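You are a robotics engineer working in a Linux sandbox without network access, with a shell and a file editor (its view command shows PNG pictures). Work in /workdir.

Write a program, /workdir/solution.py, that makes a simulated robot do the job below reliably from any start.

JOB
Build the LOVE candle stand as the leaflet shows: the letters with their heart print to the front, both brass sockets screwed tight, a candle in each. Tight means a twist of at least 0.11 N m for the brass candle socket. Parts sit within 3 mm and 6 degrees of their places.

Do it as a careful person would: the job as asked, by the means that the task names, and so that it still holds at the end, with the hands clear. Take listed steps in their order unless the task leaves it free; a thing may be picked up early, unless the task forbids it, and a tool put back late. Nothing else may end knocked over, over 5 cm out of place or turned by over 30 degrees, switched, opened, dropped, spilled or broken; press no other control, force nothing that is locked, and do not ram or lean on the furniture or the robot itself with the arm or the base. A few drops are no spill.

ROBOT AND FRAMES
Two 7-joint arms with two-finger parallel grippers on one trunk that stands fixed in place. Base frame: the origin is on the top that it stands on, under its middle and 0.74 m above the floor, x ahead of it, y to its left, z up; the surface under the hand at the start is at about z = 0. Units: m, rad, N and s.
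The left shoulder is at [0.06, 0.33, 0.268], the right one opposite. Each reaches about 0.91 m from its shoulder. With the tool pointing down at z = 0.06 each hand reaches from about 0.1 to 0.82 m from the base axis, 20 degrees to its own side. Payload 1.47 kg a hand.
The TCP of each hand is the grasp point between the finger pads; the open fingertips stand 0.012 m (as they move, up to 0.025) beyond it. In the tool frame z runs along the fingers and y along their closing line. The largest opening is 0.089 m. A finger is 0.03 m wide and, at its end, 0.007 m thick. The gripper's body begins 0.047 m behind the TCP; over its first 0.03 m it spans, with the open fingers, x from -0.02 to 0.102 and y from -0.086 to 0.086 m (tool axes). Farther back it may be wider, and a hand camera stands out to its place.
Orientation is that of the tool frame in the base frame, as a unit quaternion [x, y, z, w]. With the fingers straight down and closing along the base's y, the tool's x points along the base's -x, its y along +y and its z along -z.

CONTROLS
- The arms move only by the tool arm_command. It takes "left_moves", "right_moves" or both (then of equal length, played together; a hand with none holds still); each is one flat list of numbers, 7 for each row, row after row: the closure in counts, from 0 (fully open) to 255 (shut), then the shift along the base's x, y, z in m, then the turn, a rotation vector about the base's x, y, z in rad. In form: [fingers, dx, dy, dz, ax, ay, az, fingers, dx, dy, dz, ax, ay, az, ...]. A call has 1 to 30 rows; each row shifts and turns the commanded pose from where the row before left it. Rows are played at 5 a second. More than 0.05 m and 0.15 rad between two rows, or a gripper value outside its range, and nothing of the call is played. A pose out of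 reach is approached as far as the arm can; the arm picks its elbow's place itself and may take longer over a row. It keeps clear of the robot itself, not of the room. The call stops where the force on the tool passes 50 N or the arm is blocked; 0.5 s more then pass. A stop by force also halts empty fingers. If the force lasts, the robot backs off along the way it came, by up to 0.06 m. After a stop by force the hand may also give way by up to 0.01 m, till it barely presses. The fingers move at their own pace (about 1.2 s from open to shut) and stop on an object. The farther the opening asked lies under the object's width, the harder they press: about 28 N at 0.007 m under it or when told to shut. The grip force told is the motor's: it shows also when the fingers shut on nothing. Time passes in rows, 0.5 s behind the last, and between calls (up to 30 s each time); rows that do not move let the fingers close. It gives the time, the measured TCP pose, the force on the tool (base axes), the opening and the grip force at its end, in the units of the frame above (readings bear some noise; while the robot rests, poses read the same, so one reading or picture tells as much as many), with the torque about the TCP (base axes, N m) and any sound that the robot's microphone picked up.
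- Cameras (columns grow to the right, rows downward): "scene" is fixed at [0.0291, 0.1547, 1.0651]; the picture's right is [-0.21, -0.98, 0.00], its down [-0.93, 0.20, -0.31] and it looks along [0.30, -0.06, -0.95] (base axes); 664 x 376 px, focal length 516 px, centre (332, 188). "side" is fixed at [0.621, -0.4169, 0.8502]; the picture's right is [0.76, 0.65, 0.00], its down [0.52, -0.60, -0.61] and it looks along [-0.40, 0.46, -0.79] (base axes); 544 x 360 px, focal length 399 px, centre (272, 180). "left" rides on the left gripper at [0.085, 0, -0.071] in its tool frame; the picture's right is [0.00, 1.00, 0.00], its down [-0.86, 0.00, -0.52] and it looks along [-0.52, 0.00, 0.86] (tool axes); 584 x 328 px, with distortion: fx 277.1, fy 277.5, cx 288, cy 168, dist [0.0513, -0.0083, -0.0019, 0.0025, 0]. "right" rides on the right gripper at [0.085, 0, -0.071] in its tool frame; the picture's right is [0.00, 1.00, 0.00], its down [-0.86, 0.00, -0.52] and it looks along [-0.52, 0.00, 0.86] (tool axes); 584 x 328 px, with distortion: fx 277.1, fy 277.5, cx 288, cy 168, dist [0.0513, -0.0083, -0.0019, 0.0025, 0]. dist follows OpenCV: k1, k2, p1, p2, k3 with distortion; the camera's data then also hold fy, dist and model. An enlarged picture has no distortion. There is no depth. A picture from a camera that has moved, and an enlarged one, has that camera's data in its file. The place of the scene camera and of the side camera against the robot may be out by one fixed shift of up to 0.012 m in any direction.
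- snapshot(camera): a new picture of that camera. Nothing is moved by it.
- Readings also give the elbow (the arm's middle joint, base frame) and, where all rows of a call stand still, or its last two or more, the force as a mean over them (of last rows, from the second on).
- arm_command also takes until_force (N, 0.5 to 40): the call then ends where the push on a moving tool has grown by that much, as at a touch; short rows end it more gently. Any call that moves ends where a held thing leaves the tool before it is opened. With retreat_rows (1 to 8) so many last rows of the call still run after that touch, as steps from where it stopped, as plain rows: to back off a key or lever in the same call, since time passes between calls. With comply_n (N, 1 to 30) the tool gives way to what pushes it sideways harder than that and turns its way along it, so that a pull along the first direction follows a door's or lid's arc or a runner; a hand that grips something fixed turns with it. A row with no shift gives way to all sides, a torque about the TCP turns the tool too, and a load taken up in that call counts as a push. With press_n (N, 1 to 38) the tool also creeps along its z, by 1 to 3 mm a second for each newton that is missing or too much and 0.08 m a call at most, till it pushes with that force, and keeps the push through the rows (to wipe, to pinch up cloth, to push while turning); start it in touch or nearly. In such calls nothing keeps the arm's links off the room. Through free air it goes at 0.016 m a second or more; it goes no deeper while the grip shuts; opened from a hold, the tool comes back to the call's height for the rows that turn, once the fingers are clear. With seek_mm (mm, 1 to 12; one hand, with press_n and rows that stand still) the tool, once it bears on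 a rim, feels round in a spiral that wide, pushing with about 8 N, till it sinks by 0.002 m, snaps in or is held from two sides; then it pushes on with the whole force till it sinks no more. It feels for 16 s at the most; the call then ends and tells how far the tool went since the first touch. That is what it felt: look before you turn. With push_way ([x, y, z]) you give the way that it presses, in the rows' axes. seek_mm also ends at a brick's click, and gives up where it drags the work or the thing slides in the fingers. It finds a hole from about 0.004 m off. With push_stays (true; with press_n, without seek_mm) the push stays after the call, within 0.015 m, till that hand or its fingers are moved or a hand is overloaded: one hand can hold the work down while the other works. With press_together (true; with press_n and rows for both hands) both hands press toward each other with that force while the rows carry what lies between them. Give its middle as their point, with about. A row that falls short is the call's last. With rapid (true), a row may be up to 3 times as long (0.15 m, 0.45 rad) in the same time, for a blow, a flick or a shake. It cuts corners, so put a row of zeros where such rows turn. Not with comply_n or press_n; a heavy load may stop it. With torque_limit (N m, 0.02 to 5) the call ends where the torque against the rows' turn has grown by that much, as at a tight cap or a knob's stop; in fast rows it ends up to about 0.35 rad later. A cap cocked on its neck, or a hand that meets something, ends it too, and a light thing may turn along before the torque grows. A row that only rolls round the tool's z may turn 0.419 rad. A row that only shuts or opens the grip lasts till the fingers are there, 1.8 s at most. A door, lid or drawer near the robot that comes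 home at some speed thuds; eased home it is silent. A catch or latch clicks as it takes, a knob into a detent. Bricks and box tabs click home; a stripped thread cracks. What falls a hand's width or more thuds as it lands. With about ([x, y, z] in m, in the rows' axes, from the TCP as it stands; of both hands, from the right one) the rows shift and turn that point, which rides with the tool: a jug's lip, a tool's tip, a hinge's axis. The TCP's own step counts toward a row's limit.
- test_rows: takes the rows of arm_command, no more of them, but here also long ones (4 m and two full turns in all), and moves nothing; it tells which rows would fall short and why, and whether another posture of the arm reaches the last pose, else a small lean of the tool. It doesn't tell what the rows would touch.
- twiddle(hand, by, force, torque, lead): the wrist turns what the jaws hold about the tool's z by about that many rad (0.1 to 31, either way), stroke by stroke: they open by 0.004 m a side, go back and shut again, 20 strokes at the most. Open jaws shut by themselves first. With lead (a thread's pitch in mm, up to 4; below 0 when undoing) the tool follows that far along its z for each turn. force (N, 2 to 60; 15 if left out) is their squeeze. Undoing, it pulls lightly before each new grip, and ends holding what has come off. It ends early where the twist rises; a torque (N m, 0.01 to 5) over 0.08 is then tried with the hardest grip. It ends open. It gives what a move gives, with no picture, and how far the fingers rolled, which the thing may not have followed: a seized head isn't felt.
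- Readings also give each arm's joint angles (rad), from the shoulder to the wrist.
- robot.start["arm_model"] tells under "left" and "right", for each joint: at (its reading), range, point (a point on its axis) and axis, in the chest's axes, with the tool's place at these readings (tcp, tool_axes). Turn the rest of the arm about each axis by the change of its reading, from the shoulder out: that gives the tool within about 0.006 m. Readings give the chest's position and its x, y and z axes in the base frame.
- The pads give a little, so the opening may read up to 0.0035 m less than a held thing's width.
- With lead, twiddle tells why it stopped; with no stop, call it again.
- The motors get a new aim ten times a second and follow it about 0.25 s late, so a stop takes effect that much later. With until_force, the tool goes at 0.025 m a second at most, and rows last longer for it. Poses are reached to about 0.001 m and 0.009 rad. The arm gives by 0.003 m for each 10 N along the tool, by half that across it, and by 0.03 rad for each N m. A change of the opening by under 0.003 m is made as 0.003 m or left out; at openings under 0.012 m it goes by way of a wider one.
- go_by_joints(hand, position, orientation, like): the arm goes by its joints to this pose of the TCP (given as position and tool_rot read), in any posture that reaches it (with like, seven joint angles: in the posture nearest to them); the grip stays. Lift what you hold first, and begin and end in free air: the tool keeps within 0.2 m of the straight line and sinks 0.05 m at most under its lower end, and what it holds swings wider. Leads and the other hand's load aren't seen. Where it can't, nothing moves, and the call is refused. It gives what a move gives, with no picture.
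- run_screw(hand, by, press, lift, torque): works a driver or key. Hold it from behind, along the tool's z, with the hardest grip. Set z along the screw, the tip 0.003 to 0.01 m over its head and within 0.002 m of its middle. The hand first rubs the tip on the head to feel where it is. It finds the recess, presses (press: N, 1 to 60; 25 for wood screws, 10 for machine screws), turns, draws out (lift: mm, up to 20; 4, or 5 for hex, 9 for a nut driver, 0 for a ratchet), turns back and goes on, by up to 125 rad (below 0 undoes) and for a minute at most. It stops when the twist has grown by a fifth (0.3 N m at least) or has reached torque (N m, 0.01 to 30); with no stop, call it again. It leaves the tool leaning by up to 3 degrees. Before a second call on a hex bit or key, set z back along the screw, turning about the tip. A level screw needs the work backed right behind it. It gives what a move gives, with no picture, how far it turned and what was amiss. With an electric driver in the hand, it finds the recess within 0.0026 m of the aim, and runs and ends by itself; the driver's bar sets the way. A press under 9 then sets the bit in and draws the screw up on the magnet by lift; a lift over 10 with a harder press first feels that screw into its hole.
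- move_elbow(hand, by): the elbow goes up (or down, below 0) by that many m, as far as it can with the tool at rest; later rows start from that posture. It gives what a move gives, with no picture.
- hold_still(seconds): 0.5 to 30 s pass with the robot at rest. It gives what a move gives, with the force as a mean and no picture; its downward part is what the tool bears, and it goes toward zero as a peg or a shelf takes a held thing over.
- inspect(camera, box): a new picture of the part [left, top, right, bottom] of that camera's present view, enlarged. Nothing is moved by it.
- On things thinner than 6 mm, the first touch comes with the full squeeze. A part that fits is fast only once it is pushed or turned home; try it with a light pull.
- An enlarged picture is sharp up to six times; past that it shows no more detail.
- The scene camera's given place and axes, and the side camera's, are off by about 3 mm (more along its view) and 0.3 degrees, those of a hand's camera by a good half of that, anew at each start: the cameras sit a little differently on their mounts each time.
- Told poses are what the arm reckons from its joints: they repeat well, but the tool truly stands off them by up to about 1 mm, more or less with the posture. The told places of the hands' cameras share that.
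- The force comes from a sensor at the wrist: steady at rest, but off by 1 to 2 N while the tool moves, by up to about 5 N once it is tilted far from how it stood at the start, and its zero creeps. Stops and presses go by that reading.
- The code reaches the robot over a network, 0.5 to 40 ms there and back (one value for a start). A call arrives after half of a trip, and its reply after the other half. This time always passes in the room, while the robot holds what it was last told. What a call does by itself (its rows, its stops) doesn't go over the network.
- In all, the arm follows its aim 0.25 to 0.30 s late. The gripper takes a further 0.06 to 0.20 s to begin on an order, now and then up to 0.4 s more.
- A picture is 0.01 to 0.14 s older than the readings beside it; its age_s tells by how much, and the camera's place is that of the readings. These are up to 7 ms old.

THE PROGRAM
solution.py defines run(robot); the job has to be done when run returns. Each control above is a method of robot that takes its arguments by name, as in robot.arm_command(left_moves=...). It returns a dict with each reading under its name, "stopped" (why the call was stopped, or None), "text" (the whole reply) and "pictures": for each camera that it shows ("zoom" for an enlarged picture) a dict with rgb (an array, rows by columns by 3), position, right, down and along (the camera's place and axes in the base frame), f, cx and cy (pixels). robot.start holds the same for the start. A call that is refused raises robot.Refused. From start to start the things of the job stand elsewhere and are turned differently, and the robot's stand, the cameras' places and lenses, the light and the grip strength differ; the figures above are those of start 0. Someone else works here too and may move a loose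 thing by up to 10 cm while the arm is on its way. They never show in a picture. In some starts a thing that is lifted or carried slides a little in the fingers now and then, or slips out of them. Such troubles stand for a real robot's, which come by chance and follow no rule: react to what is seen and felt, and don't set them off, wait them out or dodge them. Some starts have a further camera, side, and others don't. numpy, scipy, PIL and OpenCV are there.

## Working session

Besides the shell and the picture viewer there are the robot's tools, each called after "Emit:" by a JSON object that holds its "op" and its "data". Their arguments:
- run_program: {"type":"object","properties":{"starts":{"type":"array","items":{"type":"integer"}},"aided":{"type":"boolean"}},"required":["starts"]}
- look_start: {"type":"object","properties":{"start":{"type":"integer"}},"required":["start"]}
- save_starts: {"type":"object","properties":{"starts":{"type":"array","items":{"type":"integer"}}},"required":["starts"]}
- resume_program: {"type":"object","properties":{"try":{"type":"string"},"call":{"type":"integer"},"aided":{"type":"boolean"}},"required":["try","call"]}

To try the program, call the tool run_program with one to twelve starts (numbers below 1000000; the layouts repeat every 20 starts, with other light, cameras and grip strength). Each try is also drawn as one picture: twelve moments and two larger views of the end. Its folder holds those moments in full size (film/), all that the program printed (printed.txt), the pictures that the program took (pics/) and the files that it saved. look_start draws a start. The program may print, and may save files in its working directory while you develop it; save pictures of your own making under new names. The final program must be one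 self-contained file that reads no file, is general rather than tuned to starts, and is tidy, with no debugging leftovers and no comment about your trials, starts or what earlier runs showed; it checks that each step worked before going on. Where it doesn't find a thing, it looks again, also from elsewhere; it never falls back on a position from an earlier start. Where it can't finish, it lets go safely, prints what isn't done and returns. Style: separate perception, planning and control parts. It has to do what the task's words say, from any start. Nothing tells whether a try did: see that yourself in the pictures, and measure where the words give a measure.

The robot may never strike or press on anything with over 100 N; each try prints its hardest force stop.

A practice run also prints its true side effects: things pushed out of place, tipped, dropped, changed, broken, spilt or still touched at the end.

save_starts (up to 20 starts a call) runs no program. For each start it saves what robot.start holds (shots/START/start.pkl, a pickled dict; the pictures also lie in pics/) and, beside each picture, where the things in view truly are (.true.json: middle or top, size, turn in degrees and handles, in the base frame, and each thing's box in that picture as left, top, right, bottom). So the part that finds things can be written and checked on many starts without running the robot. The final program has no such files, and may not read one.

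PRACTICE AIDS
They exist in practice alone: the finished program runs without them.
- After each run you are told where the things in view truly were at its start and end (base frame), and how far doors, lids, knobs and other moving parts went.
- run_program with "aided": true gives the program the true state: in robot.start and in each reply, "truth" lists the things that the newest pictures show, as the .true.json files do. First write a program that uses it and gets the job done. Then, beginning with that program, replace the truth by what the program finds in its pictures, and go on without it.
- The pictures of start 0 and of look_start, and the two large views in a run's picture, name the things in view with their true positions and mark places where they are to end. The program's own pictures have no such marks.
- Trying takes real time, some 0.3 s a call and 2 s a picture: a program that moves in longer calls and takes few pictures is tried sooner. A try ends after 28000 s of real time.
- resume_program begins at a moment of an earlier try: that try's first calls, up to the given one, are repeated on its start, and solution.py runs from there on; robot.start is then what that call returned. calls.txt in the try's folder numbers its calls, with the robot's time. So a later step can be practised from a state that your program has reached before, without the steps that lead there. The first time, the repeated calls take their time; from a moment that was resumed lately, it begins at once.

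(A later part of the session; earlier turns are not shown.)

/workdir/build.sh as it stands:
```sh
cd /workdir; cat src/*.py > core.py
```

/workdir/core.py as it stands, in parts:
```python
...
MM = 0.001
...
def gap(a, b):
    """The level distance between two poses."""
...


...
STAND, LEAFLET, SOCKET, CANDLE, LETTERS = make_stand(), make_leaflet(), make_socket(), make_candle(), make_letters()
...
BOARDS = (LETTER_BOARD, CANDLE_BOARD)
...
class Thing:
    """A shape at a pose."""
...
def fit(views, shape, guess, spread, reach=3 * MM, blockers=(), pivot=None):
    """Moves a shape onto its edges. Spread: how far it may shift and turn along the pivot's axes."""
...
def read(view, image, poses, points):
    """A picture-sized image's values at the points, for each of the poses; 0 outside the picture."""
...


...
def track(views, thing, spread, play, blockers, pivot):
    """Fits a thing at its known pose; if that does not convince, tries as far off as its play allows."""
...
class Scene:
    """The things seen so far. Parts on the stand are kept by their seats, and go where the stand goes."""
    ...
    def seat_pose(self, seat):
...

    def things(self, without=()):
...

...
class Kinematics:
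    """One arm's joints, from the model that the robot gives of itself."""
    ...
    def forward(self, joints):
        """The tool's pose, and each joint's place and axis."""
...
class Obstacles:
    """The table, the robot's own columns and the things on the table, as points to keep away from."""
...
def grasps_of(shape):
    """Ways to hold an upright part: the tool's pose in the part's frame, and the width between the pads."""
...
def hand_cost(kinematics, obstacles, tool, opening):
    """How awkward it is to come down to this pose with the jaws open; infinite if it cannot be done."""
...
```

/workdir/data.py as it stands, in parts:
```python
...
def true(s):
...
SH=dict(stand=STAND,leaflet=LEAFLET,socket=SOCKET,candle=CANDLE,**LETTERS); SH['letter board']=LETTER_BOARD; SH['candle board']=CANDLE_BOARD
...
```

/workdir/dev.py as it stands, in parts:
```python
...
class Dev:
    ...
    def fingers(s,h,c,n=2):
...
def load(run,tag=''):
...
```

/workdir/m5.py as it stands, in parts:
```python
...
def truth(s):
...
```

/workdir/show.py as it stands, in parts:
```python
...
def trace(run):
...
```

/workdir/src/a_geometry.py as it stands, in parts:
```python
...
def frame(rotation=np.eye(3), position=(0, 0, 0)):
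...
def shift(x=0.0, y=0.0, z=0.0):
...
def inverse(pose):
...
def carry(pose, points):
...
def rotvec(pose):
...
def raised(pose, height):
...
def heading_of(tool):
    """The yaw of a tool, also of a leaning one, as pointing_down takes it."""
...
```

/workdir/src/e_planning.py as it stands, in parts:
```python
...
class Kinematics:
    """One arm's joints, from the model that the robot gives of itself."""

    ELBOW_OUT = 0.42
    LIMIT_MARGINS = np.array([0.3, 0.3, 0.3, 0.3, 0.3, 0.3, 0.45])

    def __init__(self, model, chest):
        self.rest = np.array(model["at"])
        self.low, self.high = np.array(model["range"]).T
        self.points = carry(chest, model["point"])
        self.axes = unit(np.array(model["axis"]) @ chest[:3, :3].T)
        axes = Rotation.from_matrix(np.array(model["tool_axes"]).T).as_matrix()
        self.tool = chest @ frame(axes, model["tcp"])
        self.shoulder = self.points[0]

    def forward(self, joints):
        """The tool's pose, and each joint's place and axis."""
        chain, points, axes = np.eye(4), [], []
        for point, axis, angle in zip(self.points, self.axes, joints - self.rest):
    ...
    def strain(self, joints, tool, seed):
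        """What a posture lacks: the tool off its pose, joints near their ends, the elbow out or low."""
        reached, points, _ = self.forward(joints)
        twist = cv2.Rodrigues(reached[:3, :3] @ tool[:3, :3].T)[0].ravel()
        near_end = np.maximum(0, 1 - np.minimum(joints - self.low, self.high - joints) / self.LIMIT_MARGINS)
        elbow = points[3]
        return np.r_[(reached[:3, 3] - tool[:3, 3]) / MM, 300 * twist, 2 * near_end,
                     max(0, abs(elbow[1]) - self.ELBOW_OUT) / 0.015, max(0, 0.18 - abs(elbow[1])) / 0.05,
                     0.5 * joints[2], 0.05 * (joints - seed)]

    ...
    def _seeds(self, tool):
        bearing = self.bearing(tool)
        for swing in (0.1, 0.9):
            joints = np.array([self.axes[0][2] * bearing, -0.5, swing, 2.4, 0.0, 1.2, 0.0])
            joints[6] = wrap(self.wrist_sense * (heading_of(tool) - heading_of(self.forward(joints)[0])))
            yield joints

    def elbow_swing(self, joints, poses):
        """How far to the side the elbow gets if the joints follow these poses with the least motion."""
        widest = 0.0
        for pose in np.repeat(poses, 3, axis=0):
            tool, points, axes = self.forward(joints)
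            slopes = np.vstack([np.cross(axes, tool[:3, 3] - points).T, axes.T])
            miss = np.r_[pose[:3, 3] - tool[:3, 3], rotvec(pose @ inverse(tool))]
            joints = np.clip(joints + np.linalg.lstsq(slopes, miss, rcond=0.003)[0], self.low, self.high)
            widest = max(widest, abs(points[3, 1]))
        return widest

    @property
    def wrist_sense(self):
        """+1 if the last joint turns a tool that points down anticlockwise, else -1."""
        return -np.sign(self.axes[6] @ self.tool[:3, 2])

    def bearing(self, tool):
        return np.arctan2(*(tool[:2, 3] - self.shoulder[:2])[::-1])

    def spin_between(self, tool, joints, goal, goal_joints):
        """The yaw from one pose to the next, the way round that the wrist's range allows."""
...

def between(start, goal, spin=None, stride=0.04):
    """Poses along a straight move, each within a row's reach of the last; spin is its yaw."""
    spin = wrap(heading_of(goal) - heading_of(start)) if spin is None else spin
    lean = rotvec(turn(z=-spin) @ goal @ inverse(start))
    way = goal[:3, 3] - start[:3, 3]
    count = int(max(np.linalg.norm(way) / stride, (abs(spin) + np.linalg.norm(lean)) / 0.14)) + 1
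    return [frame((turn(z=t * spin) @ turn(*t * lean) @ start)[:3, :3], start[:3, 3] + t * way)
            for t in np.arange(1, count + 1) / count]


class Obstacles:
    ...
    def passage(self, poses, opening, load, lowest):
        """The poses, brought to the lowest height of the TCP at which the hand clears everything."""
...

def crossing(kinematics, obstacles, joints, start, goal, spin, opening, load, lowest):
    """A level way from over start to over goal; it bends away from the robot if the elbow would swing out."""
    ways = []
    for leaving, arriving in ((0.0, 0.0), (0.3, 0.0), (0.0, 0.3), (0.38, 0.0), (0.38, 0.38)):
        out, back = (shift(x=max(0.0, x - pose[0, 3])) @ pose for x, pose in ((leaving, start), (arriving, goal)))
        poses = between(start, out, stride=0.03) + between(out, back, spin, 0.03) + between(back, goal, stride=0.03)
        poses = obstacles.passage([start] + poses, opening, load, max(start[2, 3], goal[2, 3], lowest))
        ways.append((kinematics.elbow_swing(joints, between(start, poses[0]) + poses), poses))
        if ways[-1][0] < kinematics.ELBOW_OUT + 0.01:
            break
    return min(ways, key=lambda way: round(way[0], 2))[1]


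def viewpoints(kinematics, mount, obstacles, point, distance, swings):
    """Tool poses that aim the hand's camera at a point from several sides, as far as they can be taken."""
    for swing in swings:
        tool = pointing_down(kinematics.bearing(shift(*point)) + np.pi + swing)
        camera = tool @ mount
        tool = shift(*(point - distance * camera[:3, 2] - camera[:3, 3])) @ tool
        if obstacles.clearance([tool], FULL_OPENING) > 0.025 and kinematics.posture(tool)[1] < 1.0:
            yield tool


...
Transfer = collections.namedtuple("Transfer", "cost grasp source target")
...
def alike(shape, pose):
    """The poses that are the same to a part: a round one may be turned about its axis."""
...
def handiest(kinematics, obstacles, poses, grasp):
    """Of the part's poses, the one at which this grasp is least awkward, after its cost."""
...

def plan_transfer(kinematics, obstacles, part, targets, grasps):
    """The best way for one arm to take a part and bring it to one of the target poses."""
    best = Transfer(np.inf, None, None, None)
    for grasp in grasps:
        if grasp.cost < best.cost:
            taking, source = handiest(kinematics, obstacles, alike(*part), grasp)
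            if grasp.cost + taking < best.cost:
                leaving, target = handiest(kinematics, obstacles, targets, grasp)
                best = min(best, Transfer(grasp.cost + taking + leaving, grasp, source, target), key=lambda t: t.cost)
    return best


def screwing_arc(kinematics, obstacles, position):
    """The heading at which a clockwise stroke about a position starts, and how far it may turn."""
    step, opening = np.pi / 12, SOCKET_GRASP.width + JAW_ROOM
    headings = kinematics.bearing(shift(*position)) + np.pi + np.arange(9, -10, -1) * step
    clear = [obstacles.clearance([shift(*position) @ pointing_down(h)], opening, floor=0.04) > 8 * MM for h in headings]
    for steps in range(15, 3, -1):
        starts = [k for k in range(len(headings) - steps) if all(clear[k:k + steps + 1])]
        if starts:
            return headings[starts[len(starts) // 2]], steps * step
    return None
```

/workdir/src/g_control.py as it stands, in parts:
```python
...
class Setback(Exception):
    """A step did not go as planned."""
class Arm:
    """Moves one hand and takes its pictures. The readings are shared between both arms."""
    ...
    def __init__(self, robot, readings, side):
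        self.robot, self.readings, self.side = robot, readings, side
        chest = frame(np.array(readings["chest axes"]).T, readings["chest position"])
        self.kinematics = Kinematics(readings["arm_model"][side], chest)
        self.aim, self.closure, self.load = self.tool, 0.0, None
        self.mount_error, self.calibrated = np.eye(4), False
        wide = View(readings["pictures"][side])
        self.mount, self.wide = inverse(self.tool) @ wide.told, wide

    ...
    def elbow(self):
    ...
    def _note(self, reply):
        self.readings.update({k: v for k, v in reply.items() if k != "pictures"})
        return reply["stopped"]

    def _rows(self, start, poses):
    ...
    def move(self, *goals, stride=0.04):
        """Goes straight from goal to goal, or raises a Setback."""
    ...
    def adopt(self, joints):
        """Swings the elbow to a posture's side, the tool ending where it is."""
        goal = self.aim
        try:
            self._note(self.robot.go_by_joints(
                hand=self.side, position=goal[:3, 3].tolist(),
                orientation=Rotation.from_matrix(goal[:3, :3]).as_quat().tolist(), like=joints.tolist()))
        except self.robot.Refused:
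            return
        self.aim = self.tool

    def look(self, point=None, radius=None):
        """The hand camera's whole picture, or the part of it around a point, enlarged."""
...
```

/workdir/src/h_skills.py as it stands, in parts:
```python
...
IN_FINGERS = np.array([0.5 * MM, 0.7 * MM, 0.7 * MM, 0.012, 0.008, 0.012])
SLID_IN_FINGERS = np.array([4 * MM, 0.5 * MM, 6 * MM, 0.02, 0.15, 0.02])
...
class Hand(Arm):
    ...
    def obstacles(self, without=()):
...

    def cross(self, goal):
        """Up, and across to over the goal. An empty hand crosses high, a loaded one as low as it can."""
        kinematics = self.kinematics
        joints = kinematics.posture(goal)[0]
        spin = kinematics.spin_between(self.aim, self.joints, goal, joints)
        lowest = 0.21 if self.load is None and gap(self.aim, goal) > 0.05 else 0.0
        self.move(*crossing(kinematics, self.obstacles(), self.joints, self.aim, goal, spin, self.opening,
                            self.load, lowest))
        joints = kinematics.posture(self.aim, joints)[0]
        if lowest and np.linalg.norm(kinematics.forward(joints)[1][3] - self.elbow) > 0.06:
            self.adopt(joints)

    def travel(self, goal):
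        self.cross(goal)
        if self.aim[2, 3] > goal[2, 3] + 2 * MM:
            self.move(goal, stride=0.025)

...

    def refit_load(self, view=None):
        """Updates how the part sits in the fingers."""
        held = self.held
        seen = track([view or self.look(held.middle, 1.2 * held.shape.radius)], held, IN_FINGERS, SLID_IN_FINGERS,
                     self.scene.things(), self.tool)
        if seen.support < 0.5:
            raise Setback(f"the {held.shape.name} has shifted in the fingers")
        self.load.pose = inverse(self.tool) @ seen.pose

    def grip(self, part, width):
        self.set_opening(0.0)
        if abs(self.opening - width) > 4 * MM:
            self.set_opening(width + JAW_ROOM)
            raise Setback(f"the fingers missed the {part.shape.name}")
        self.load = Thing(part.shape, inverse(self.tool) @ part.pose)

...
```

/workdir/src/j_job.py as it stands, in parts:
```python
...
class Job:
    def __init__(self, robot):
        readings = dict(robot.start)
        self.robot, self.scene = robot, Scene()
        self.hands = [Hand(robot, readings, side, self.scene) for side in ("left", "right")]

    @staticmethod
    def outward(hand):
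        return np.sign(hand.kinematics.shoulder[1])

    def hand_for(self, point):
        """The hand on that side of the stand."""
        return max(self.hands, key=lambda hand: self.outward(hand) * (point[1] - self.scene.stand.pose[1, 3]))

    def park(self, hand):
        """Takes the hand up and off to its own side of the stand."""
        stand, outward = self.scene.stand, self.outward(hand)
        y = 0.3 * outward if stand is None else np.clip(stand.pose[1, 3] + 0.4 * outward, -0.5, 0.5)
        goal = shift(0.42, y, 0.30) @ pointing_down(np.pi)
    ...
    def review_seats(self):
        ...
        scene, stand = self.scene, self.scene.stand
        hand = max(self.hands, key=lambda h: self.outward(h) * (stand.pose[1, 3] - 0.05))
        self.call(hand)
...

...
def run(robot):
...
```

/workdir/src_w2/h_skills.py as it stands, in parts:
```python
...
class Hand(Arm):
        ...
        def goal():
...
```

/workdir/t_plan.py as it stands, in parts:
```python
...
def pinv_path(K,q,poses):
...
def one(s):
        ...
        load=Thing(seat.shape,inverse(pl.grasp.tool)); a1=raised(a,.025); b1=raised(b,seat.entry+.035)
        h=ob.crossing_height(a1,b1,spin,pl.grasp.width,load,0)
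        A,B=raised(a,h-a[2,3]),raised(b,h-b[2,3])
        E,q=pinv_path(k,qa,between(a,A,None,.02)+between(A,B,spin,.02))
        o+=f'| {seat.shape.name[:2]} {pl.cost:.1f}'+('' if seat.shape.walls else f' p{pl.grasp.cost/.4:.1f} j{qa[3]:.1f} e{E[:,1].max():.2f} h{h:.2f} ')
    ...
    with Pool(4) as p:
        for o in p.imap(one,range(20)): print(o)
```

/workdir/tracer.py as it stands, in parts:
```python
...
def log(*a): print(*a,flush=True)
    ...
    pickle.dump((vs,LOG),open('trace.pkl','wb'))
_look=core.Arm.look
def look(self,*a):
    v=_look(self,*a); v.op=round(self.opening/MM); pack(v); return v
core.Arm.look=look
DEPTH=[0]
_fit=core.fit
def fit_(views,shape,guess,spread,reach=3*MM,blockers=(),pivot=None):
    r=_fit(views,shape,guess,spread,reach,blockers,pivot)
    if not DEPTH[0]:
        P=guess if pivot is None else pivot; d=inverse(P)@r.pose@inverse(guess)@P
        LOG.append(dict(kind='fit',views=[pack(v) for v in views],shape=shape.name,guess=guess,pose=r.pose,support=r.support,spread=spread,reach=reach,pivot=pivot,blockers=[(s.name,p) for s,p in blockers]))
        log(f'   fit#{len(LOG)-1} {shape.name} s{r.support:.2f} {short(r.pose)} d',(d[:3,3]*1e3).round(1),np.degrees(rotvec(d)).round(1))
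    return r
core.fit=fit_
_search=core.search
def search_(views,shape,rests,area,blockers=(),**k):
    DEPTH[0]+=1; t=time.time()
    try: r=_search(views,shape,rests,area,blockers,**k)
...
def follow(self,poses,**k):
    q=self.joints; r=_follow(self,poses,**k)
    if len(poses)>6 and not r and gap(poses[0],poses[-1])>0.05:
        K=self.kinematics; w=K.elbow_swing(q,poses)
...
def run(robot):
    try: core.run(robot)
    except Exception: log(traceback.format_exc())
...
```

```bash
cd /workdir && grep -A48 "== fill.*socket by the E" runs/014_start64/log.txt | cut -c1-170
```

```text
== fill t426 socket by the E
    elbow r swing 0.46 pred [-0.   -0.46  0.53] real [-0.   -0.46  0.53] z0.30
 adopt t436 r tool(420.2 -394.4 300.2 h-180) w44.7 ey-0.32 j4 2.21  
    elbow l swing 0.31 pred [-0.07  0.24  0.52] real [-0.07  0.25  0.52] z0.30
 adopt t443 l tool(351.1 288.8 299.6 h-100) w32.5 ey0.41 j4 2.40  
   fit#60 L s0.95 (348.9 281.0 15.0 y-99.9 t0.0) d [-0.6  0.6  0. ] [0.  0.  0.4]
   fit#61 L s0.94 (349.2 281.0 15.0 y-99.2 t0.0) d [0.3 0.  0. ] [0.  0.  0.6]
 feel_down t450 l tool(350.6 288.4 55.2 h-99) w32.5 ey0.36 j4 2.87  False
   fit#62 L s0.86 (349.3 281.0 15.0 y-99.3 t0.0) d [ 0.1 -0.1  0. ] [ 0.   0.  -0.1]
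   fit#63 L s0.60 (348.3 281.0 15.0 y-99.2 t0.4) d [-0.1 -0.7 -0. ] [ 0.4 -0.  -0.2]
   fit#64 L s0.85 (348.8 278.7 14.4 y-97.2 t4.1) d [-0.1 -0.1 -0. ] [-0.3  0.4 -0.1]
 take t456 l tool(350.2 289.3 55.1 h-99) w12.0 ey0.36 j4 2.87 load(348.8 278.7 14.4 y-97.2 t4.1) 
 lift t458 l tool(351.3 289.0 80.4 h-99) w12.0 ey0.37 j4 2.85 load(349.9 278.4 39.7 y-97.2 t4.1) 
    elbow l swing 0.39 pred [0.1  0.25 0.55] real [0.1  0.25 0.55] z0.11
   fit#65 L s0.66 (278.4 -79.1 72.7 y106.1 t0.6) d [-0.5  0.7 -0.6] [-0.4 -0.3  0.2]
   fit#66 L s0.37 (281.3 -85.0 63.5 y104.6 t9.6) d [-0.2 -0.1  0.1] [ 0.3 -0.7 -0.1]
   fit#67 stand s0.98 (261.5 5.2 27.0 y106.2 t0.1) d [-2.7 -0.5  0. ] [-0.  -0.   0.1]
 feel_down t467 l tool(280.4 -87.7 84.1 h104) w12.0 ey0.23 j4 2.29 load(277.9 -79.8 43.2 y106.3 t0.2) False
 carry_to t467 l tool(280.4 -87.7 84.1 h104) w12.0 ey0.23 j4 2.29 load(277.9 -79.8 43.2 y106.3 t0.2) 
   fit#68 L s0.77 (277.9 -79.2 43.7 y106.3 t0.3) d [-0.4 -0.1 -0.5] [ 0.1 -0.2  0. ]
   fit#69 L s0.47 (276.0 -73.9 35.2 y106.7 t4.7) d [ 0.   0.1 -0. ] [-0.2  0.2  0.1]
   fit#70 stand s0.97 (261.6 5.2 27.0 y106.3 t0.1) d [0.1 0.  0. ] [-0.  0.  0.]
 feel_down t473 l tool(280.3 -89.2 78.4 h104) w12.0 ey0.23 j4 2.29 load(277.6 -81.1 37.9 y106.2 t0.3) True
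   fit#71 L s0.77 (277.6 -81.0 41.7 y106.2 t0.3) d [-0.   0.2 -0. ] [-0.1  0.   0.1]
   fit#72 L s0.77 (277.9 -79.6 37.2 y104.7 t4.9) d [ 0.1 -0.1 -0.8] [ 0.   0.4 -0. ]
   fit#73 stand s0.94 (261.4 5.2 27.0 y106.2 t0.1) d [-0.1 -0.   0. ] [-0.  0. -0.]
 feel_down t478 l tool(281.0 -88.6 79.2 h104) w12.0 ey0.23 j4 2.29 load(278.0 -80.2 38.8 y106.3 t0.3) True
   fit#74 L s0.80 (278.3 -80.4 41.5 y106.3 t0.2) d [ 0.1 -0.2  0.1] [ 0.2  0.1 -0. ]
   fit#75 L s0.70 (278.4 -80.8 37.3 y106.3 t9.9) d [ 0.1 -0.1 -0.6] [0.  0.5 0. ]
   fit#76 stand s0.97 (261.5 5.2 27.0 y106.3 t0.1) d [0. 0. 0.] [-0. -0.  0.]
 feel_down t484 l tool(281.4 -89.6 79.3 h104) w12.0 ey0.23 j4 2.29 load(278.8 -81.3 38.7 y106.3 t0.2) True
   fit#77 L s0.77 (278.5 -81.2 42.0 y106.3 t0.2) d [-0.1  0.1 -0.1] [-0.  -0.1  0.1]
   fit#78 L s0.54 (277.3 -75.5 34.3 y104.7 t8.3) d [ 0.5  0.2 -0.7] [-0.2  0.4 -0. ]
   fit#79 stand s0.94 (261.3 5.1 27.0 y106.3 t0.1) d [-0.2 -0.   0. ] [ 0. -0. -0.]
 feel_down t488 l tool(280.1 -88.5 78.2 h104) w12.0 ey0.23 j4 2.29 load(277.3 -80.1 37.7 y106.3 t0.3) True
   fit#80 L s0.77 (277.4 -80.2 41.4 y106.3 t0.1) d [-0.1  0.2 -0.1] [-0.1 -0.1  0.1]
   fit#81 L s0.63 (276.7 -78.3 35.3 y106.2 t5.3) d [ 0.1  0.1 -0.7] [-0.1  0.3  0.1]
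   fit#82 stand s0.97 (261.3 5.1 27.0 y106.3 t0.1) d [0. 0. 0.] [-0.  0.  0.]
 feel_down t492 l tool(280.6 -89.7 78.4 h105) w12.0 ey0.23 j4 2.29 load(277.5 -81.2 38.1 y106.3 t0.4) True
   fit#83 L s0.83 (277.9 -81.0 41.7 y106.3 t0.2) d [ 0.3 -0.1  0.4] [0.1 0.1 0. ]
   fit#84 L s0.77 (277.8 -81.7 38.7 y107.1 t8.4) d [ 0.  -0.  -0.3] [0.  0.2 0. ]
   fit#85 stand s0.94 (261.4 5.2 27.0 y106.3 t0.1) d [0.1 0.  0. ] [-0.  -0.   0.1]
 feel_down t498 l tool(282.2 -89.0 79.4 h104) w12.0 ey0.23 j4 2.29 load(279.4 -80.8 38.7 y106.2 t0.2) True
   fit#86 L s0.80 (279.1 -80.1 42.0 y106.1 t0.3) d [-0.2  0.1 -0.2] [-0.  -0.1  0.1]
   fit#87 L s0.52 (279.0 -74.8 34.9 y104.4 t6.4) d [ 0.   0.1 -0.7] [0.4 0.8 0.1]
   fit#88 stand s1.00 (261.3 5.1 27.0 y106.3 t0.1) d [-0.2 -0.   0. ] [ 0. -0. -0.]
 feel_down t503 l tool(281.1 -90.9 78.5 h104) w12.0 ey0.23 j4 2.28 load(278.2 -82.5 38.0 y106.1 t0.3) True
   fit#89 L s0.80 (278.3 -82.4 41.7 y106.2 t0.2) d [ 0.  -0.1  0.1] [0. 0. 0.]
   fit#90 L s0.73 (278.5 -83.4 39.0 y106.3 t9.1) d [ 0.  -0.1 -0.1] [ 0. -0.  0.]
```

```bash
cd /workdir && python show.py 014_start64 61 62 63 64 65 68 && python - <<'EOF'
from data import *
d=pickle.load(open('/workdir/shots/0/start.pkl','rb')); chest=frame(np.array(d['chest axes']).T,d['chest position'])
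K=Kinematics(d['arm_model']['left'],chest)
for q in ([0,0,0,0,0,0,0.],[0,-.5,0,2.4,0,1.2,0]):
    T,P,A=K.forward(np.array(q)); print(np.c_[P,A].round(3)); print(T[:3,3])
EOF
```

```text
[[ 0.06   0.33   0.268  0.     0.    -1.   ]
 [ 0.06   0.33   0.268  0.     1.     0.   ]
 [ 0.06   0.33   0.561 -0.    -0.    -1.   ]
 [ 0.113  0.33   0.561  0.     1.     0.   ]
 [ 0.035  0.33   0.903 -0.     0.    -1.   ]
 [ 0.035  0.33   0.903  0.     1.     0.   ]
 [-0.041  0.33   1.    -0.     0.    -1.   ]]
[-0.0405  0.3298  1.1502]
[[ 0.06   0.33   0.268  0.     0.    -1.   ]
 [ 0.06   0.33   0.268  0.     1.     0.   ]
 [-0.08   0.33   0.525  0.479 -0.    -0.878]
 [-0.034  0.33   0.55   0.     1.     0.   ]
 [ 0.315  0.33   0.513 -0.946  0.     0.323]
 [ 0.315  0.33   0.513  0.     1.     0.   ]
 [ 0.395  0.33   0.419 -0.042 -0.     0.999]]
[0.4011 0.3298 0.2693]
```

View /workdir/tmp/a.png

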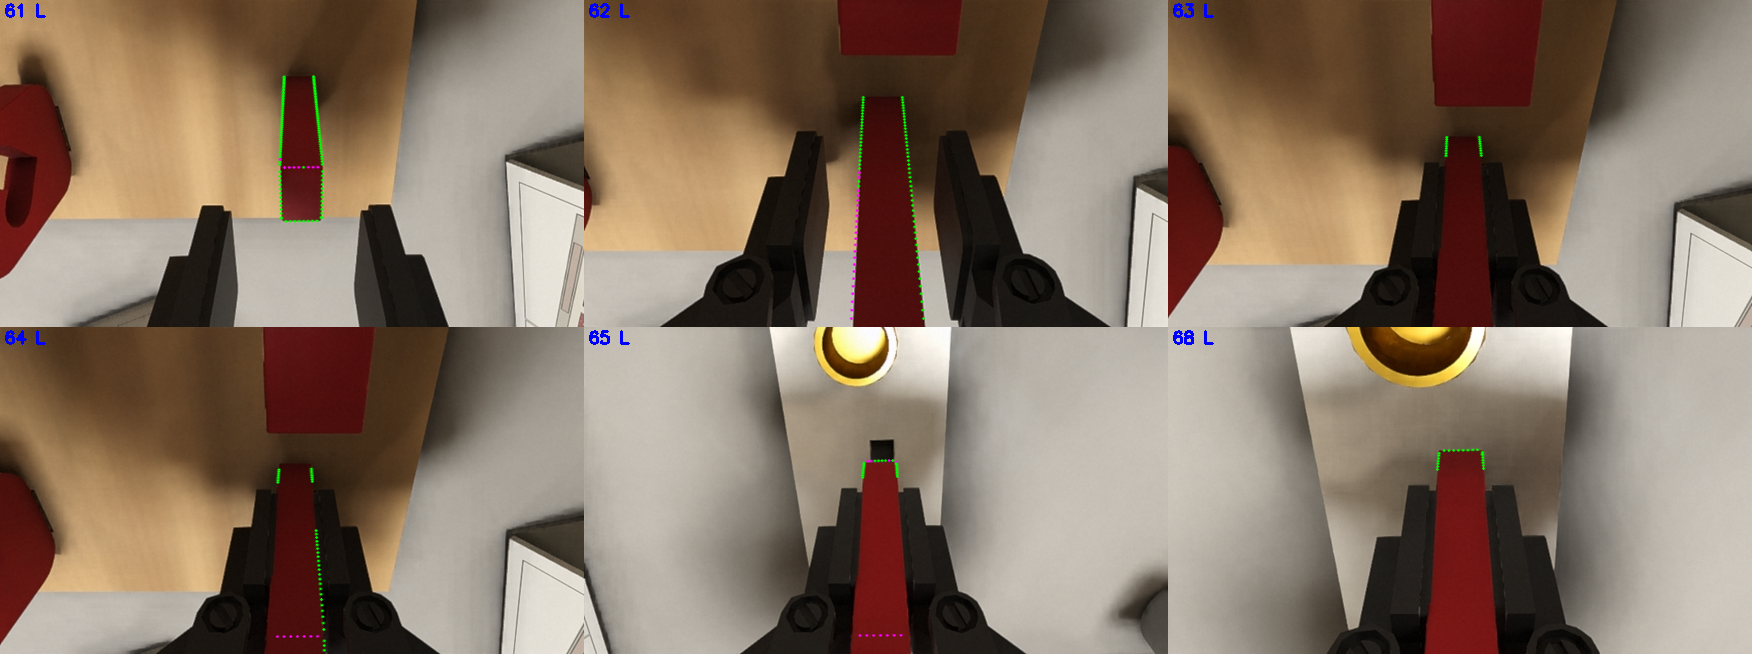

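```bash
cd /workdir && python - <<'EOF'
def sub(f,a,b):
    s=open(f).read(); assert s.count(a)==1,(f,a,s.count(a)); open(f,'w').write(s.replace(a,b))
def between_(f,a,b,new):
    s=open(f).read(); i=s.index(a); j=s.index(b,i); open(f,'w').write(s[:i]+new+s[j:])
f='src/e_planning.py'
sub(f,'''    ELBOW_OUT = 0.42
''','')
sub(f,'''        self.shoulder = self.points[0]
''','''        self.shoulder = self.points[0]
        self.outward = np.sign(self.shoulder[1])
        # There may be a wall beside the robot: the elbow keeps near its shoulder, or within where it stood at first.
        self.elbow_room = max(abs(self.shoulder[1]) + 0.05, self.outward * self.points[3, 1])
''')
sub(f,'''        elbow = points[3]
        return np.r_[(reached[:3, 3] - tool[:3, 3]) / MM, 300 * twist, 2 * near_end,
                     max(0, abs(elbow[1]) - self.ELBOW_OUT) / 0.015, max(0, 0.18 - abs(elbow[1])) / 0.05,
                     0.5 * joints[2], 0.05 * (joints - seed)]''','''        out = self.outward * points[3, 1]
        return np.r_[(reached[:3, 3] - tool[:3, 3]) / MM, 300 * twist, 2 * near_end,
                     max(0, out - abs(self.shoulder[1]) - 0.015) / 0.025, max(0, 0.18 - out) / 0.05,
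                     0.5 * joints[2], 0.05 * (joints - seed)]''')
sub(f,'''the elbow out or low."""''','''the elbow far out or in."""''')
sub(f,'''        for swing in (0.1, 0.9):''','''        for swing in (0.8, -0.8):''')
between_(f,'    def elbow_swing(','    @property\n    def wrist_sense','''    def trace(self, joints, poses):
        """Follows the poses with the least motion, as the arm does.

        Gives the joints at the end, and how far the elbow went beyond its room; 1 m if the tool fell behind.
        """
        excess = 0.0
        for pose in poses:
            for _ in range(3):
                tool, points, axes = self.forward(joints)
                slopes = np.vstack([np.cross(axes, tool[:3, 3] - points).T, axes.T])
                miss = np.r_[pose[:3, 3] - tool[:3, 3], rotvec(pose @ inverse(tool))]
                joints = np.clip(joints + np.linalg.lstsq(slopes, miss, rcond=0.003)[0], self.low, self.high)
            excess = max(excess, self.outward * points[3, 1] - self.elbow_room, float(np.linalg.norm(miss) > 0.03))
        return joints, excess

''')
between_(f,'def crossing(','def viewpoints(','''def crossing(kinematics, obstacles, start, joints, goal, opening, load):
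    """A level way from over start to over goal, and the posture to set out in.

    A loaded hand crosses as low as it can, in the posture it has. An empty one crosses high, in the posture
    that leads to the best one at the goal. The way bends away from the robot if the elbow would swing out.
    """
    goal_joints = kinematics.posture(goal)[0]
    spin = kinematics.spin_between(start, joints, goal, goal_joints)
    free = load is None and gap(start, goal) > 0.05
    lowest, ways = max(start[2, 3], goal[2, 3], 0.22 * free), []
    for leaving, arriving in ((0.0, 0.0), (0.3, 0.0), (0.0, 0.3), (0.38, 0.0), (0.38, 0.38)):
        out, back = (shift(x=max(0.0, x - pose[0, 3])) @ pose for x, pose in ((leaving, start), (arriving, goal)))
        poses = between(start, out, stride=0.03) + between(out, back, spin, 0.03) + between(back, goal, stride=0.03)
        poses = obstacles.passage([start] + poses, opening, load, lowest)
        if free:
            ways.append((*kinematics.trace(goal_joints, between(goal, poses[-1]) + poses[::-1]), poses))
        ways.append((None, kinematics.trace(joints, between(start, poses[0]) + poses)[1], poses))
        posture, excess, poses = min(ways, key=lambda way: round(way[1], 2))
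        if excess < 5 * MM:
            break
    return poses, posture


''')
f='src/h_skills.py'
between_(f,'    def cross(','    def travel(','''    def cross(self, goal):
        """Up, and across to over the goal."""
        poses, posture = crossing(self.kinematics, self.obstacles(), self.aim, self.joints, goal, self.opening,
                                  self.load)
        if posture is not None and np.linalg.norm(self.kinematics.forward(posture)[1][3] - self.elbow) > 0.03:
            self.move(poses[0])
            self.adopt(posture)
        self.move(*poses)

''')
sub('src/g_control.py','''        goal = self.aim
        try:''','''        goal = self.aim
        if np.linalg.norm(self.kinematics.forward(joints)[1][3] - self.elbow) < 0.03:
            return
        try:''')
sub(f,'''        if posture is not None and np.linalg.norm(self.kinematics.forward(posture)[1][3] - self.elbow) > 0.03:
''','''        if posture is not None:
''')
between_(f,'    def refit_load(','    def grip(','''    def refit_load(self, view=None):
        """Updates how the part sits in the fingers. Of a letter or candle, this camera shows only the sideways place."""
        held, blockers = self.held, [thing for thing in self.scene.things() if thing.shape not in BOARDS]
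        views = [view or self.look(held.middle, 1.2 * held.shape.radius)]
        if held.shape is SOCKET:
            seen = track(views, held, IN_FINGERS, SLID_IN_FINGERS, blockers, self.tool)
            if seen.support < 0.5:
                raise Setback("the socket has shifted in the fingers")
        else:
            seen = fit(views, *held, IN_FINGERS * (0, 1, 0, 0.5, 0, 0.5), 1.5 * MM, blockers, self.tool)
        self.load.pose = inverse(self.tool) @ seen.pose

''')
f='src/j_job.py'
s=open(f).read()
s=s.replace('''    @staticmethod
    def outward(hand):
        return np.sign(hand.kinematics.shoulder[1])

''','').replace('self.outward(hand)','hand.outward').replace('self.outward(h)','h.outward')
open(f,'w').write(s)
sub('src/g_control.py','''        self.aim, self.closure, self.load = self.tool, 0.0, None
''','''        self.outward = self.kinematics.outward
        self.aim, self.closure, self.load = self.tool, 0.0, None
''')
f='tracer.py'
between_(f,'    if len(poses)>6 and not r','    return r\ncore.Arm.follow','''    if len(poses)>3 and self.side=='left':
        K=self.kinematics; e=K.trace(q,poses)[1]
        if e>0.008: log(f'!! elbow excess {e:.2f} room {K.elbow_room:.2f} t{self.readings["time_s"]:.0f} real {self.elbow.round(2)} tool {self.tool[:3,3].round(2)}')
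''')
sub(f,'''    v=_look(self,*a); v.op''','''    v=_look(self,*a); truth_log(self); v.op''')
sub(f,'''_look=core.Arm.look
''','''_look=core.Arm.look
class Spy:
    def __init__(s,r): s.r=r; s.truth=None; s.start=r.start; s.Refused=r.Refused
    def __getattr__(s,n):
        f=getattr(s.r,n)
        def g(**k):
            x=f(**k)
            if n in('snapshot','inspect'): s.truth=x.get('truth')
            return x
        return g
SEEN={}
def truth_log(h):
    for t in h.robot.truth or []:
        c=np.array(t.get('middle',t.get('centre',[0,0,0])),float); n=t['name']
        if h.load and np.linalg.norm(c-h.held.middle)<0.04 and ('socket' in n)==(h.load.shape is SOCKET) and 'stand' not in n and 'board' not in n:
            log('    true in hand',n[-8:],(carry(inverse(h.tool),c)*1e3).round(1),'est',(carry(h.load.pose,h.load.shape.middle)*1e3).round(1),{k:v for k,v in t.items() if k in('size',) or 'turn' in k or 'tilt' in k})
''')
sub(f,'core.run(robot)','core.run(Spy(robot))')
EOF
sh build.sh; sed -i 's/E,q=pinv_path(k,qa,between(a,A,None,.02)+between(A,B,spin,.02))/E,q=pinv_path(k,qa,between(a,P[0])+P)/; s/h=ob.crossing_height(a1,b1,spin,pl.grasp.width,load,0)/P,_=crossing(k,ob,a1,qa,b1,pl.grasp.width,load); h=P[0][2,3]/' t_plan.py; OMP_NUM_THREADS=1 OPENBLAS_NUM_THREADS=1 timeout 560 python t_plan.py; python -c "
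from data import *
print(truth(0)[1])"
```

```text
 0 by0.45 e0 0.57 | so 0.4| so 0.4| L 0.1 p0.0 j2.7 e0.33 h0.13 | O 0.5 p0.2 j2.9 e0.23 h0.18 | V 0.5 p0.0 j2.6 e0.36 h0.17 | E 0.5 p0.0 j2.9 e0.30 h0.17 | ca 0.3| ca 0.0
 1 by0.31 e0 0.35 | so 1.4| so 2.1| L 0.1 p0.0 j2.9 e0.38 h0.14 | O 1.5 p0.5 j3.0 e0.25 h0.18 | V 0.4 p0.0 j2.8 e0.35 h0.17 | E 1.1 p0.2 j3.0 e0.25 h0.18 | ca 0.0| ca 0.0
 2 by0.26 e0 0.34 | so 0.9| so 0.4| L 0.0 p0.0 j2.8 e0.37 h0.11 | O 0.8 p0.0 j3.0 e0.24 h0.14 | V 0.4 p0.0 j2.9 e0.34 h0.17 | E 1.9 p0.5 j3.0 e0.57 h0.18 | ca 0.0| ca 0.0
 3 by0.36 e0 0.46 | so 0.6| so 1.4| L 0.1 p0.0 j2.8 e0.37 h0.13 | O 0.9 p0.5 j2.9 e0.34 h0.18 | V 0.3 p0.0 j2.9 e0.31 h0.17 | E 2.1 p0.5 j3.0 e0.16 h0.18 | ca 0.0| ca 0.0
 4 by0.34 e0 0.38 | so 0.6| so 0.5| L 0.1 p0.0 j2.9 e0.37 h0.11 | O 1.9 p0.5 j3.1 e0.39 h0.12 | V 0.3 p0.0 j2.8 e0.37 h0.11 | E 1.6 p0.5 j2.9 e0.34 h0.16 | ca 0.0| ca 0.0
 5 by0.36 e0 0.38 | so 0.1| so 0.2| L 0.1 p0.0 j2.7 e0.33 h0.13 | O 0.5 p0.2 j2.9 e0.23 h0.18 | V 0.4 p0.0 j2.6 e0.33 h0.17 | E 0.5 p0.0 j2.9 e0.31 h0.17 | ca 0.0| ca 0.0
 6 by0.26 e0 0.33 | so 0.4| so 0.4| L 0.1 p0.0 j2.6 e0.32 h0.14 | O 0.4 p0.0 j3.0 e0.31 h0.17 | V 0.3 p0.0 j2.7 e0.33 h0.17 | E 1.1 p0.0 j3.0 e0.19 h0.17 | ca 0.0| ca 0.0
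 7 by0.41 e0 0.45 | so 0.0| so 0.1| L 0.2 p0.0 j2.6 e0.33 h0.14 | O 0.3 p0.0 j2.9 e0.24 h0.13 | V 0.4 p0.0 j2.6 e0.33 h0.17 | E 0.8 p0.0 j3.0 e0.18 h0.17 | ca 0.0| ca 0.0
 8 by0.36 e0 0.43 | so 0.5| so 0.9| L 0.2 p0.0 j2.9 e0.36 h0.13 | O 1.8 p0.5 j3.1 e0.40 h0.18 | V 0.3 p0.0 j2.8 e0.32 h0.17 | E 1.3 p0.5 j2.9 e0.28 h0.18 | ca 0.0| ca 0.0
 9 by0.31 e0 0.35 | so 0.7| so 1.2| L 0.0 p0.0 j2.9 e0.37 h0.13 | O 1.0 p0.5 j2.9 e0.38 h0.12 | V 0.3 p0.0 j2.9 e0.33 h0.17 | E 1.8 p0.5 j3.0 e0.22 h0.18 | ca 0.0| ca 0.0
10 by0.35 e0 0.42 | so 0.8| so 0.9| L 0.1 p0.0 j2.9 e0.36 h0.14 | O 1.6 p0.5 j3.0 e0.22 h0.18 | V 0.4 p0.0 j2.8 e0.32 h0.17 | E 1.1 p0.2 j3.0 e0.24 h0.18 | ca 0.0| ca 0.0
11 by0.24 e0 0.32 | so 0.2| so 0.0| L 0.0 p0.0 j2.6 e0.33 h0.11 | O 0.2 p0.0 j2.9 e0.38 h0.14 | V 0.3 p0.0 j2.7 e0.33 h0.17 | E 1.1 p0.0 j3.0 e0.20 h0.17 | ca 0.0| ca 0.1
12 by0.35 e0 0.51 | so 0.0| so 0.6| L 0.1 p0.0 j2.6 e0.34 h0.14 | O 0.4 p0.0 j3.0 e0.31 h0.14 | V 0.3 p0.0 j2.7 e0.37 h0.14 | E 0.9 p0.0 j3.0 e0.31 h0.16 | ca 0.0| ca 0.0
13 by0.21 e0 0.29 | so 2.0| so 0.4| L 0.0 p0.0 j2.7 e0.37 h0.14 | O 0.5 p0.0 j3.0 e0.31 h0.17 | V 0.3 p0.0 j2.9 e0.37 h0.17 | E 1.9 p0.0 j3.1 e0.17 h0.17 | ca 0.0| ca 0.0
14 by0.20 e0 0.29 | so 0.6| so 0.4| L 0.0 p0.0 j2.7 e0.36 h0.14 | O 0.4 p0.0 j3.0 e0.33 h0.17 | V 0.3 p0.0 j2.9 e0.38 h0.17 | E 1.8 p0.0 j3.1 e0.17 h0.17 | ca 0.0| ca 0.0
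15 by0.29 e0 0.38 | so 0.2| so 0.4| L 0.1 p0.0 j2.7 e0.34 h0.14 | O 0.6 p0.0 j3.0 e0.25 h0.17 | V 0.4 p0.0 j2.7 e0.33 h0.17 | E 1.0 p0.0 j3.0 e0.17 h0.17 | ca 0.0| ca 0.0
16 by0.33 e0 0.43 | so 0.4| so 0.4| L 0.1 p0.0 j2.7 e0.33 h0.14 | O 0.8 p0.5 j2.9 e0.40 h0.12 | V 0.3 p0.0 j2.7 e0.33 h0.14 | E 0.8 p0.0 j3.0 e0.28 h0.16 | ca 0.0| ca 0.0
17 by0.26 e0 0.29 | so 0.8| so 0.0| L 0.1 p0.0 j2.6 e0.33 h0.13 | O 0.4 p0.0 j2.9 e0.31 h0.11 | V 0.4 p0.0 j2.7 e0.34 h0.14 | E 0.9 p0.0 j3.0 e0.30 h0.16 | ca 0.3| ca 0.0
18 by0.31 e0 0.39 | so 0.6| so 1.6| L 0.1 p0.0 j2.9 e0.37 h0.14 | O 0.9 p0.5 j2.9 e0.38 h0.12 | V 0.4 p0.0 j2.9 e0.35 h0.17 | E 1.8 p0.5 j3.0 e0.22 h0.18 | ca 0.0| ca 0.1
19 by0.29 e0 0.36 | so 0.1| so 0.1| L 0.1 p0.0 j2.7 e0.35 h0.14 | O 0.5 p0.0 j3.0 e0.32 h0.17 | V 0.4 p0.0 j2.7 e0.33 h0.17 | E 1.1 p0.0 j3.0 e0.16 h0.17 | ca 0.0| ca 0.0
{'name': 'block letter l', 'centre': [0.403, 0.401, 0.045], 'size': [0.048, 0.012, 0.083], 'yaw': -85.0, 'tilt': 0, 'foot_top_z': [0.004, 0.087]}
```

```bash
cd /workdir && cat > t_2.py <<'EOF'
from t_plan import *
s=2
d=pickle.load(open(f'shots/{s}/start.pkl','rb')); chest=frame(np.array(d['chest axes']).T,d['chest position'])
k=Kinematics(d['arm_model']['left'],chest)
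T=true(s); sc=Scene(); sc.stand=Thing(STAND,T['stand'][0]); sc.fixtures=[Thing(SH[k],T[k][0]) for k in ('leaflet','candle board','letter board')]
sc.filled=SEATS[:5]; seat=SEATS[5]; part=Thing(SH['E'],T['E'][0])
ob=Obstacles(sc.things([part]),[(0,0),(0.06,.33),(0.06,-.33)])
for g in grasps_of(seat.shape):
    a,b=part.pose@g.tool,sc.seat_pose(seat)@g.tool
    qa,ca=k.posture(a); qb,cb=k.posture(b)
    print('pitch',g.cost/.4,'head',round(np.degrees(heading_of(a))),round(np.degrees(heading_of(b))),'cost',round(hand_cost(k,ob,a,.032),2),round(hand_cost(k,ob,b,.032),2),qa.round(2),qb.round(2),k.forward(qa)[1][3].round(2),'spin',round(k.spin_between(a,qa,b,qb),2))
    load=Thing(seat.shape,inverse(g.tool)); a1=raised(a,.025); b1=raised(b,.046)
    P,_=crossing(k,ob,a1,qa,b1,g.width,load); E,q=pinv_path(k,qa,between(a,P[0])+P); print('    ',E[::2,1].round(2), max(p[0,3] for p in P).round(2))
EOF
OMP_NUM_THREADS=1 python t_2.py
```

```text
pitch 0.0 head 97 128 cost 3.04 0.33 [-0.61 -1.59  1.3   3.16  1.3   1.58 -2.08] [ 1.06  0.33 -0.05  2.12  0.03  0.69  0.08] [-0.15  0.12  0.28] spin 0.54
     [0.11 0.08 0.08 0.09 0.09 0.08 0.08 0.07 0.06 0.05] 0.33
pitch 0.0 head -83 -52 cost 2.97 0.58 [-0.61 -1.58  1.3   3.16  1.3   1.57  1.06] [ 0.13  0.53  0.93  2.09 -0.6   0.81 -2.62] [-0.15  0.12  0.28] spin -5.74
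     [0.11 0.08 0.08 0.1  0.11 0.13 0.15 0.16 0.17 0.19 0.2  0.21 0.21 0.22 0.23 0.23 0.24 0.24 0.25 0.26 0.27 0.25 0.23 0.22] 0.33
pitch 0.25 head 97 128 cost inf 0.54 [-1.05 -1.87  1.33  3.16  1.48  2.07 -2.45] [ 1.2   0.24 -0.18  2.35  0.04  0.3   0.09] [-0.04  0.06  0.19] spin 0.54
     [0.05 0.03 0.03 0.03 0.03 0.04 0.06 0.06 0.07 0.07 0.06] 0.33
pitch 0.25 head -83 -52 cost 1.5 0.73 [-0.44 -1.38  1.34  3.09  1.08  1.33  1.36] [ 0.25  0.7   0.89  1.81 -0.52  1.18 -2.69] [-0.18  0.16  0.34] spin -5.74
     [0.16 0.14 0.14 0.17 0.2  0.22 0.25 0.27 0.29 0.31 0.32 0.33 0.33 0.33 0.33 0.33 0.32 0.31 0.3  0.29 0.28 0.26 0.25 0.23] 0.33
pitch 0.5 head 97 128 cost 2.46 0.85 [-0.95 -0.88  0.72  3.16  1.07  1.27 -2.58] [ 0.85  0.25  0.    2.41 -1.19 -0.03  1.15] [-0.03  0.15  0.48] spin 0.54
     [0.12 0.1  0.1  0.1  0.11 0.12 0.13 0.13 0.12 0.1 ] 0.33
pitch 0.5 head -83 -52 cost 0.9 0.84 [ 0.34 -0.49  0.28  3.04 -0.32  0.92  2.5 ] [ 0.36  0.93  0.92  1.47 -0.54  1.57 -2.69] [-0.03  0.35  0.55] spin -5.74
     [0.37 0.39 0.39 0.42 0.44 0.47 0.5  0.52 0.54 0.55 0.56 0.56 0.57 0.57 0.56 0.55 0.53 0.5  0.46 0.42 0.37 0.31 0.3  0.3 ] 0.33
```

```bash
cd /workdir && python - <<'EOF'
def sub(f,a,b):
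    s=open(f).read(); assert s.count(a)==1,(f,a,s.count(a)); open(f,'w').write(s.replace(a,b))
def between_(f,a,b,new):
    s=open(f).read(); i=s.index(a); j=s.index(b,i); open(f,'w').write(s[:i]+new+s[j:])
f='src/e_planning.py'
sub(f,'''def between(start, goal, spin=None''','''Crossing = collections.namedtuple("Crossing", "posture excess poses")


def between(start, goal, spin=None''')
sub(f,'''            ways.append((*kinematics.trace(goal_joints, between(goal, poses[-1]) + poses[::-1]), poses))
        ways.append((None, kinematics.trace(joints, between(start, poses[0]) + poses)[1], poses))
        posture, excess, poses = min(ways, key=lambda way: round(way[1], 2))
        if excess < 5 * MM:
            break
    return poses, posture
''','''            ways.append(Crossing(*kinematics.trace(goal_joints, between(goal, poses[-1]) + poses[::-1]), poses))
        ways.append(Crossing(None, kinematics.trace(joints, between(start, poses[0]) + poses)[1], poses))
        if min(way.excess for way in ways) < 5 * MM:
            break
    return min(ways, key=lambda way: round(way.excess, 2))
''')
between_(f,'def plan_transfer(','def screwing_arc(','''def plan_transfer(kinematics, obstacles, part, targets, grasps):
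    """The best way for one arm to take a part and bring it to one of the target poses."""
    best = Transfer(np.inf, None, None, None)
    for grasp in grasps:
        if grasp.cost >= best.cost:
            continue
        taking, source = handiest(kinematics, obstacles, alike(*part), grasp)
        if grasp.cost + taking >= best.cost:
            continue
        leaving, target = handiest(kinematics, obstacles, targets, grasp)
        cost = grasp.cost + taking + leaving
        if cost < best.cost:
            start, goal = source @ grasp.tool, target @ grasp.tool
            way = crossing(kinematics, obstacles, raised(start, 0.025), kinematics.posture(start)[0],
                           raised(goal, 0.045), grasp.width, Thing(part.shape, inverse(grasp.tool)))
            best = min(best, Transfer(cost + 30 * way.excess, grasp, source, target), key=lambda t: t.cost)
    return best


''')
f='src/h_skills.py'
between_(f,'        poses, posture = crossing(','    def travel(','''        way = crossing(self.kinematics, self.obstacles(), self.aim, self.joints, goal, self.opening, self.load)
        if way.posture is not None:
            self.move(way.poses[0])
            self.adopt(way.posture)
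        self.move(*way.poses)

''')
sub('t_plan.py','P,_=crossing(k,ob,a1,qa,b1,pl.grasp.width,load);','P=crossing(k,ob,a1,qa,b1,pl.grasp.width,load).poses;')
sub('t_plan.py','range(20)','(2,4,8,9,16,18)')
EOF
sh build.sh; time OMP_NUM_THREADS=1 OPENBLAS_NUM_THREADS=1 timeout 560 python t_plan.py
```

```text
 2 by0.26 e0 0.34 | so 0.9| so 0.4| L 0.0 p0.0 j2.8 e0.37 h0.11 | O 0.8 p0.0 j3.0 e0.24 h0.14 | V 0.4 p0.0 j2.9 e0.34 h0.17 | E 2.3 p0.2 j3.1 e0.33 h0.18 | ca 0.0| ca 0.0
 4 by0.34 e0 0.38 | so 0.6| so 0.5| L 0.1 p0.0 j2.9 e0.37 h0.11 | O 2.0 p0.2 j3.1 e0.21 h0.15 | V 0.3 p0.0 j2.8 e0.37 h0.11 | E 1.6 p0.2 j3.0 e0.22 h0.16 | ca 0.0| ca 0.0
 8 by0.36 e0 0.43 | so 0.5| so 0.9| L 0.2 p0.0 j2.9 e0.36 h0.13 | O 1.8 p0.5 j3.1 e0.40 h0.18 | V 0.3 p0.0 j2.8 e0.32 h0.17 | E 1.3 p0.5 j2.9 e0.28 h0.18 | ca 0.0| ca 0.0
 9 by0.31 e0 0.35 | so 0.7| so 1.2| L 0.0 p0.0 j2.9 e0.37 h0.13 | O 1.1 p0.5 j2.9 e0.38 h0.12 | V 0.3 p0.0 j2.9 e0.33 h0.17 | E 1.8 p0.5 j3.0 e0.22 h0.18 | ca 0.0| ca 0.0
16 by0.33 e0 0.43 | so 0.4| so 0.4| L 0.1 p0.0 j2.7 e0.33 h0.14 | O 0.8 p0.5 j2.9 e0.40 h0.12 | V 0.3 p0.0 j2.7 e0.33 h0.14 | E 0.8 p0.0 j3.0 e0.28 h0.16 | ca 0.0| ca 0.0
18 by0.31 e0 0.39 | so 0.6| so 1.6| L 0.1 p0.0 j2.9 e0.37 h0.14 | O 0.9 p0.5 j2.9 e0.38 h0.12 | V 0.4 p0.0 j2.9 e0.35 h0.17 | E 1.8 p0.5 j3.0 e0.22 h0.18 | ca 0.0| ca 0.1
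real	0m50.942s
user	1m34.993s
sys	0m3.758s
```

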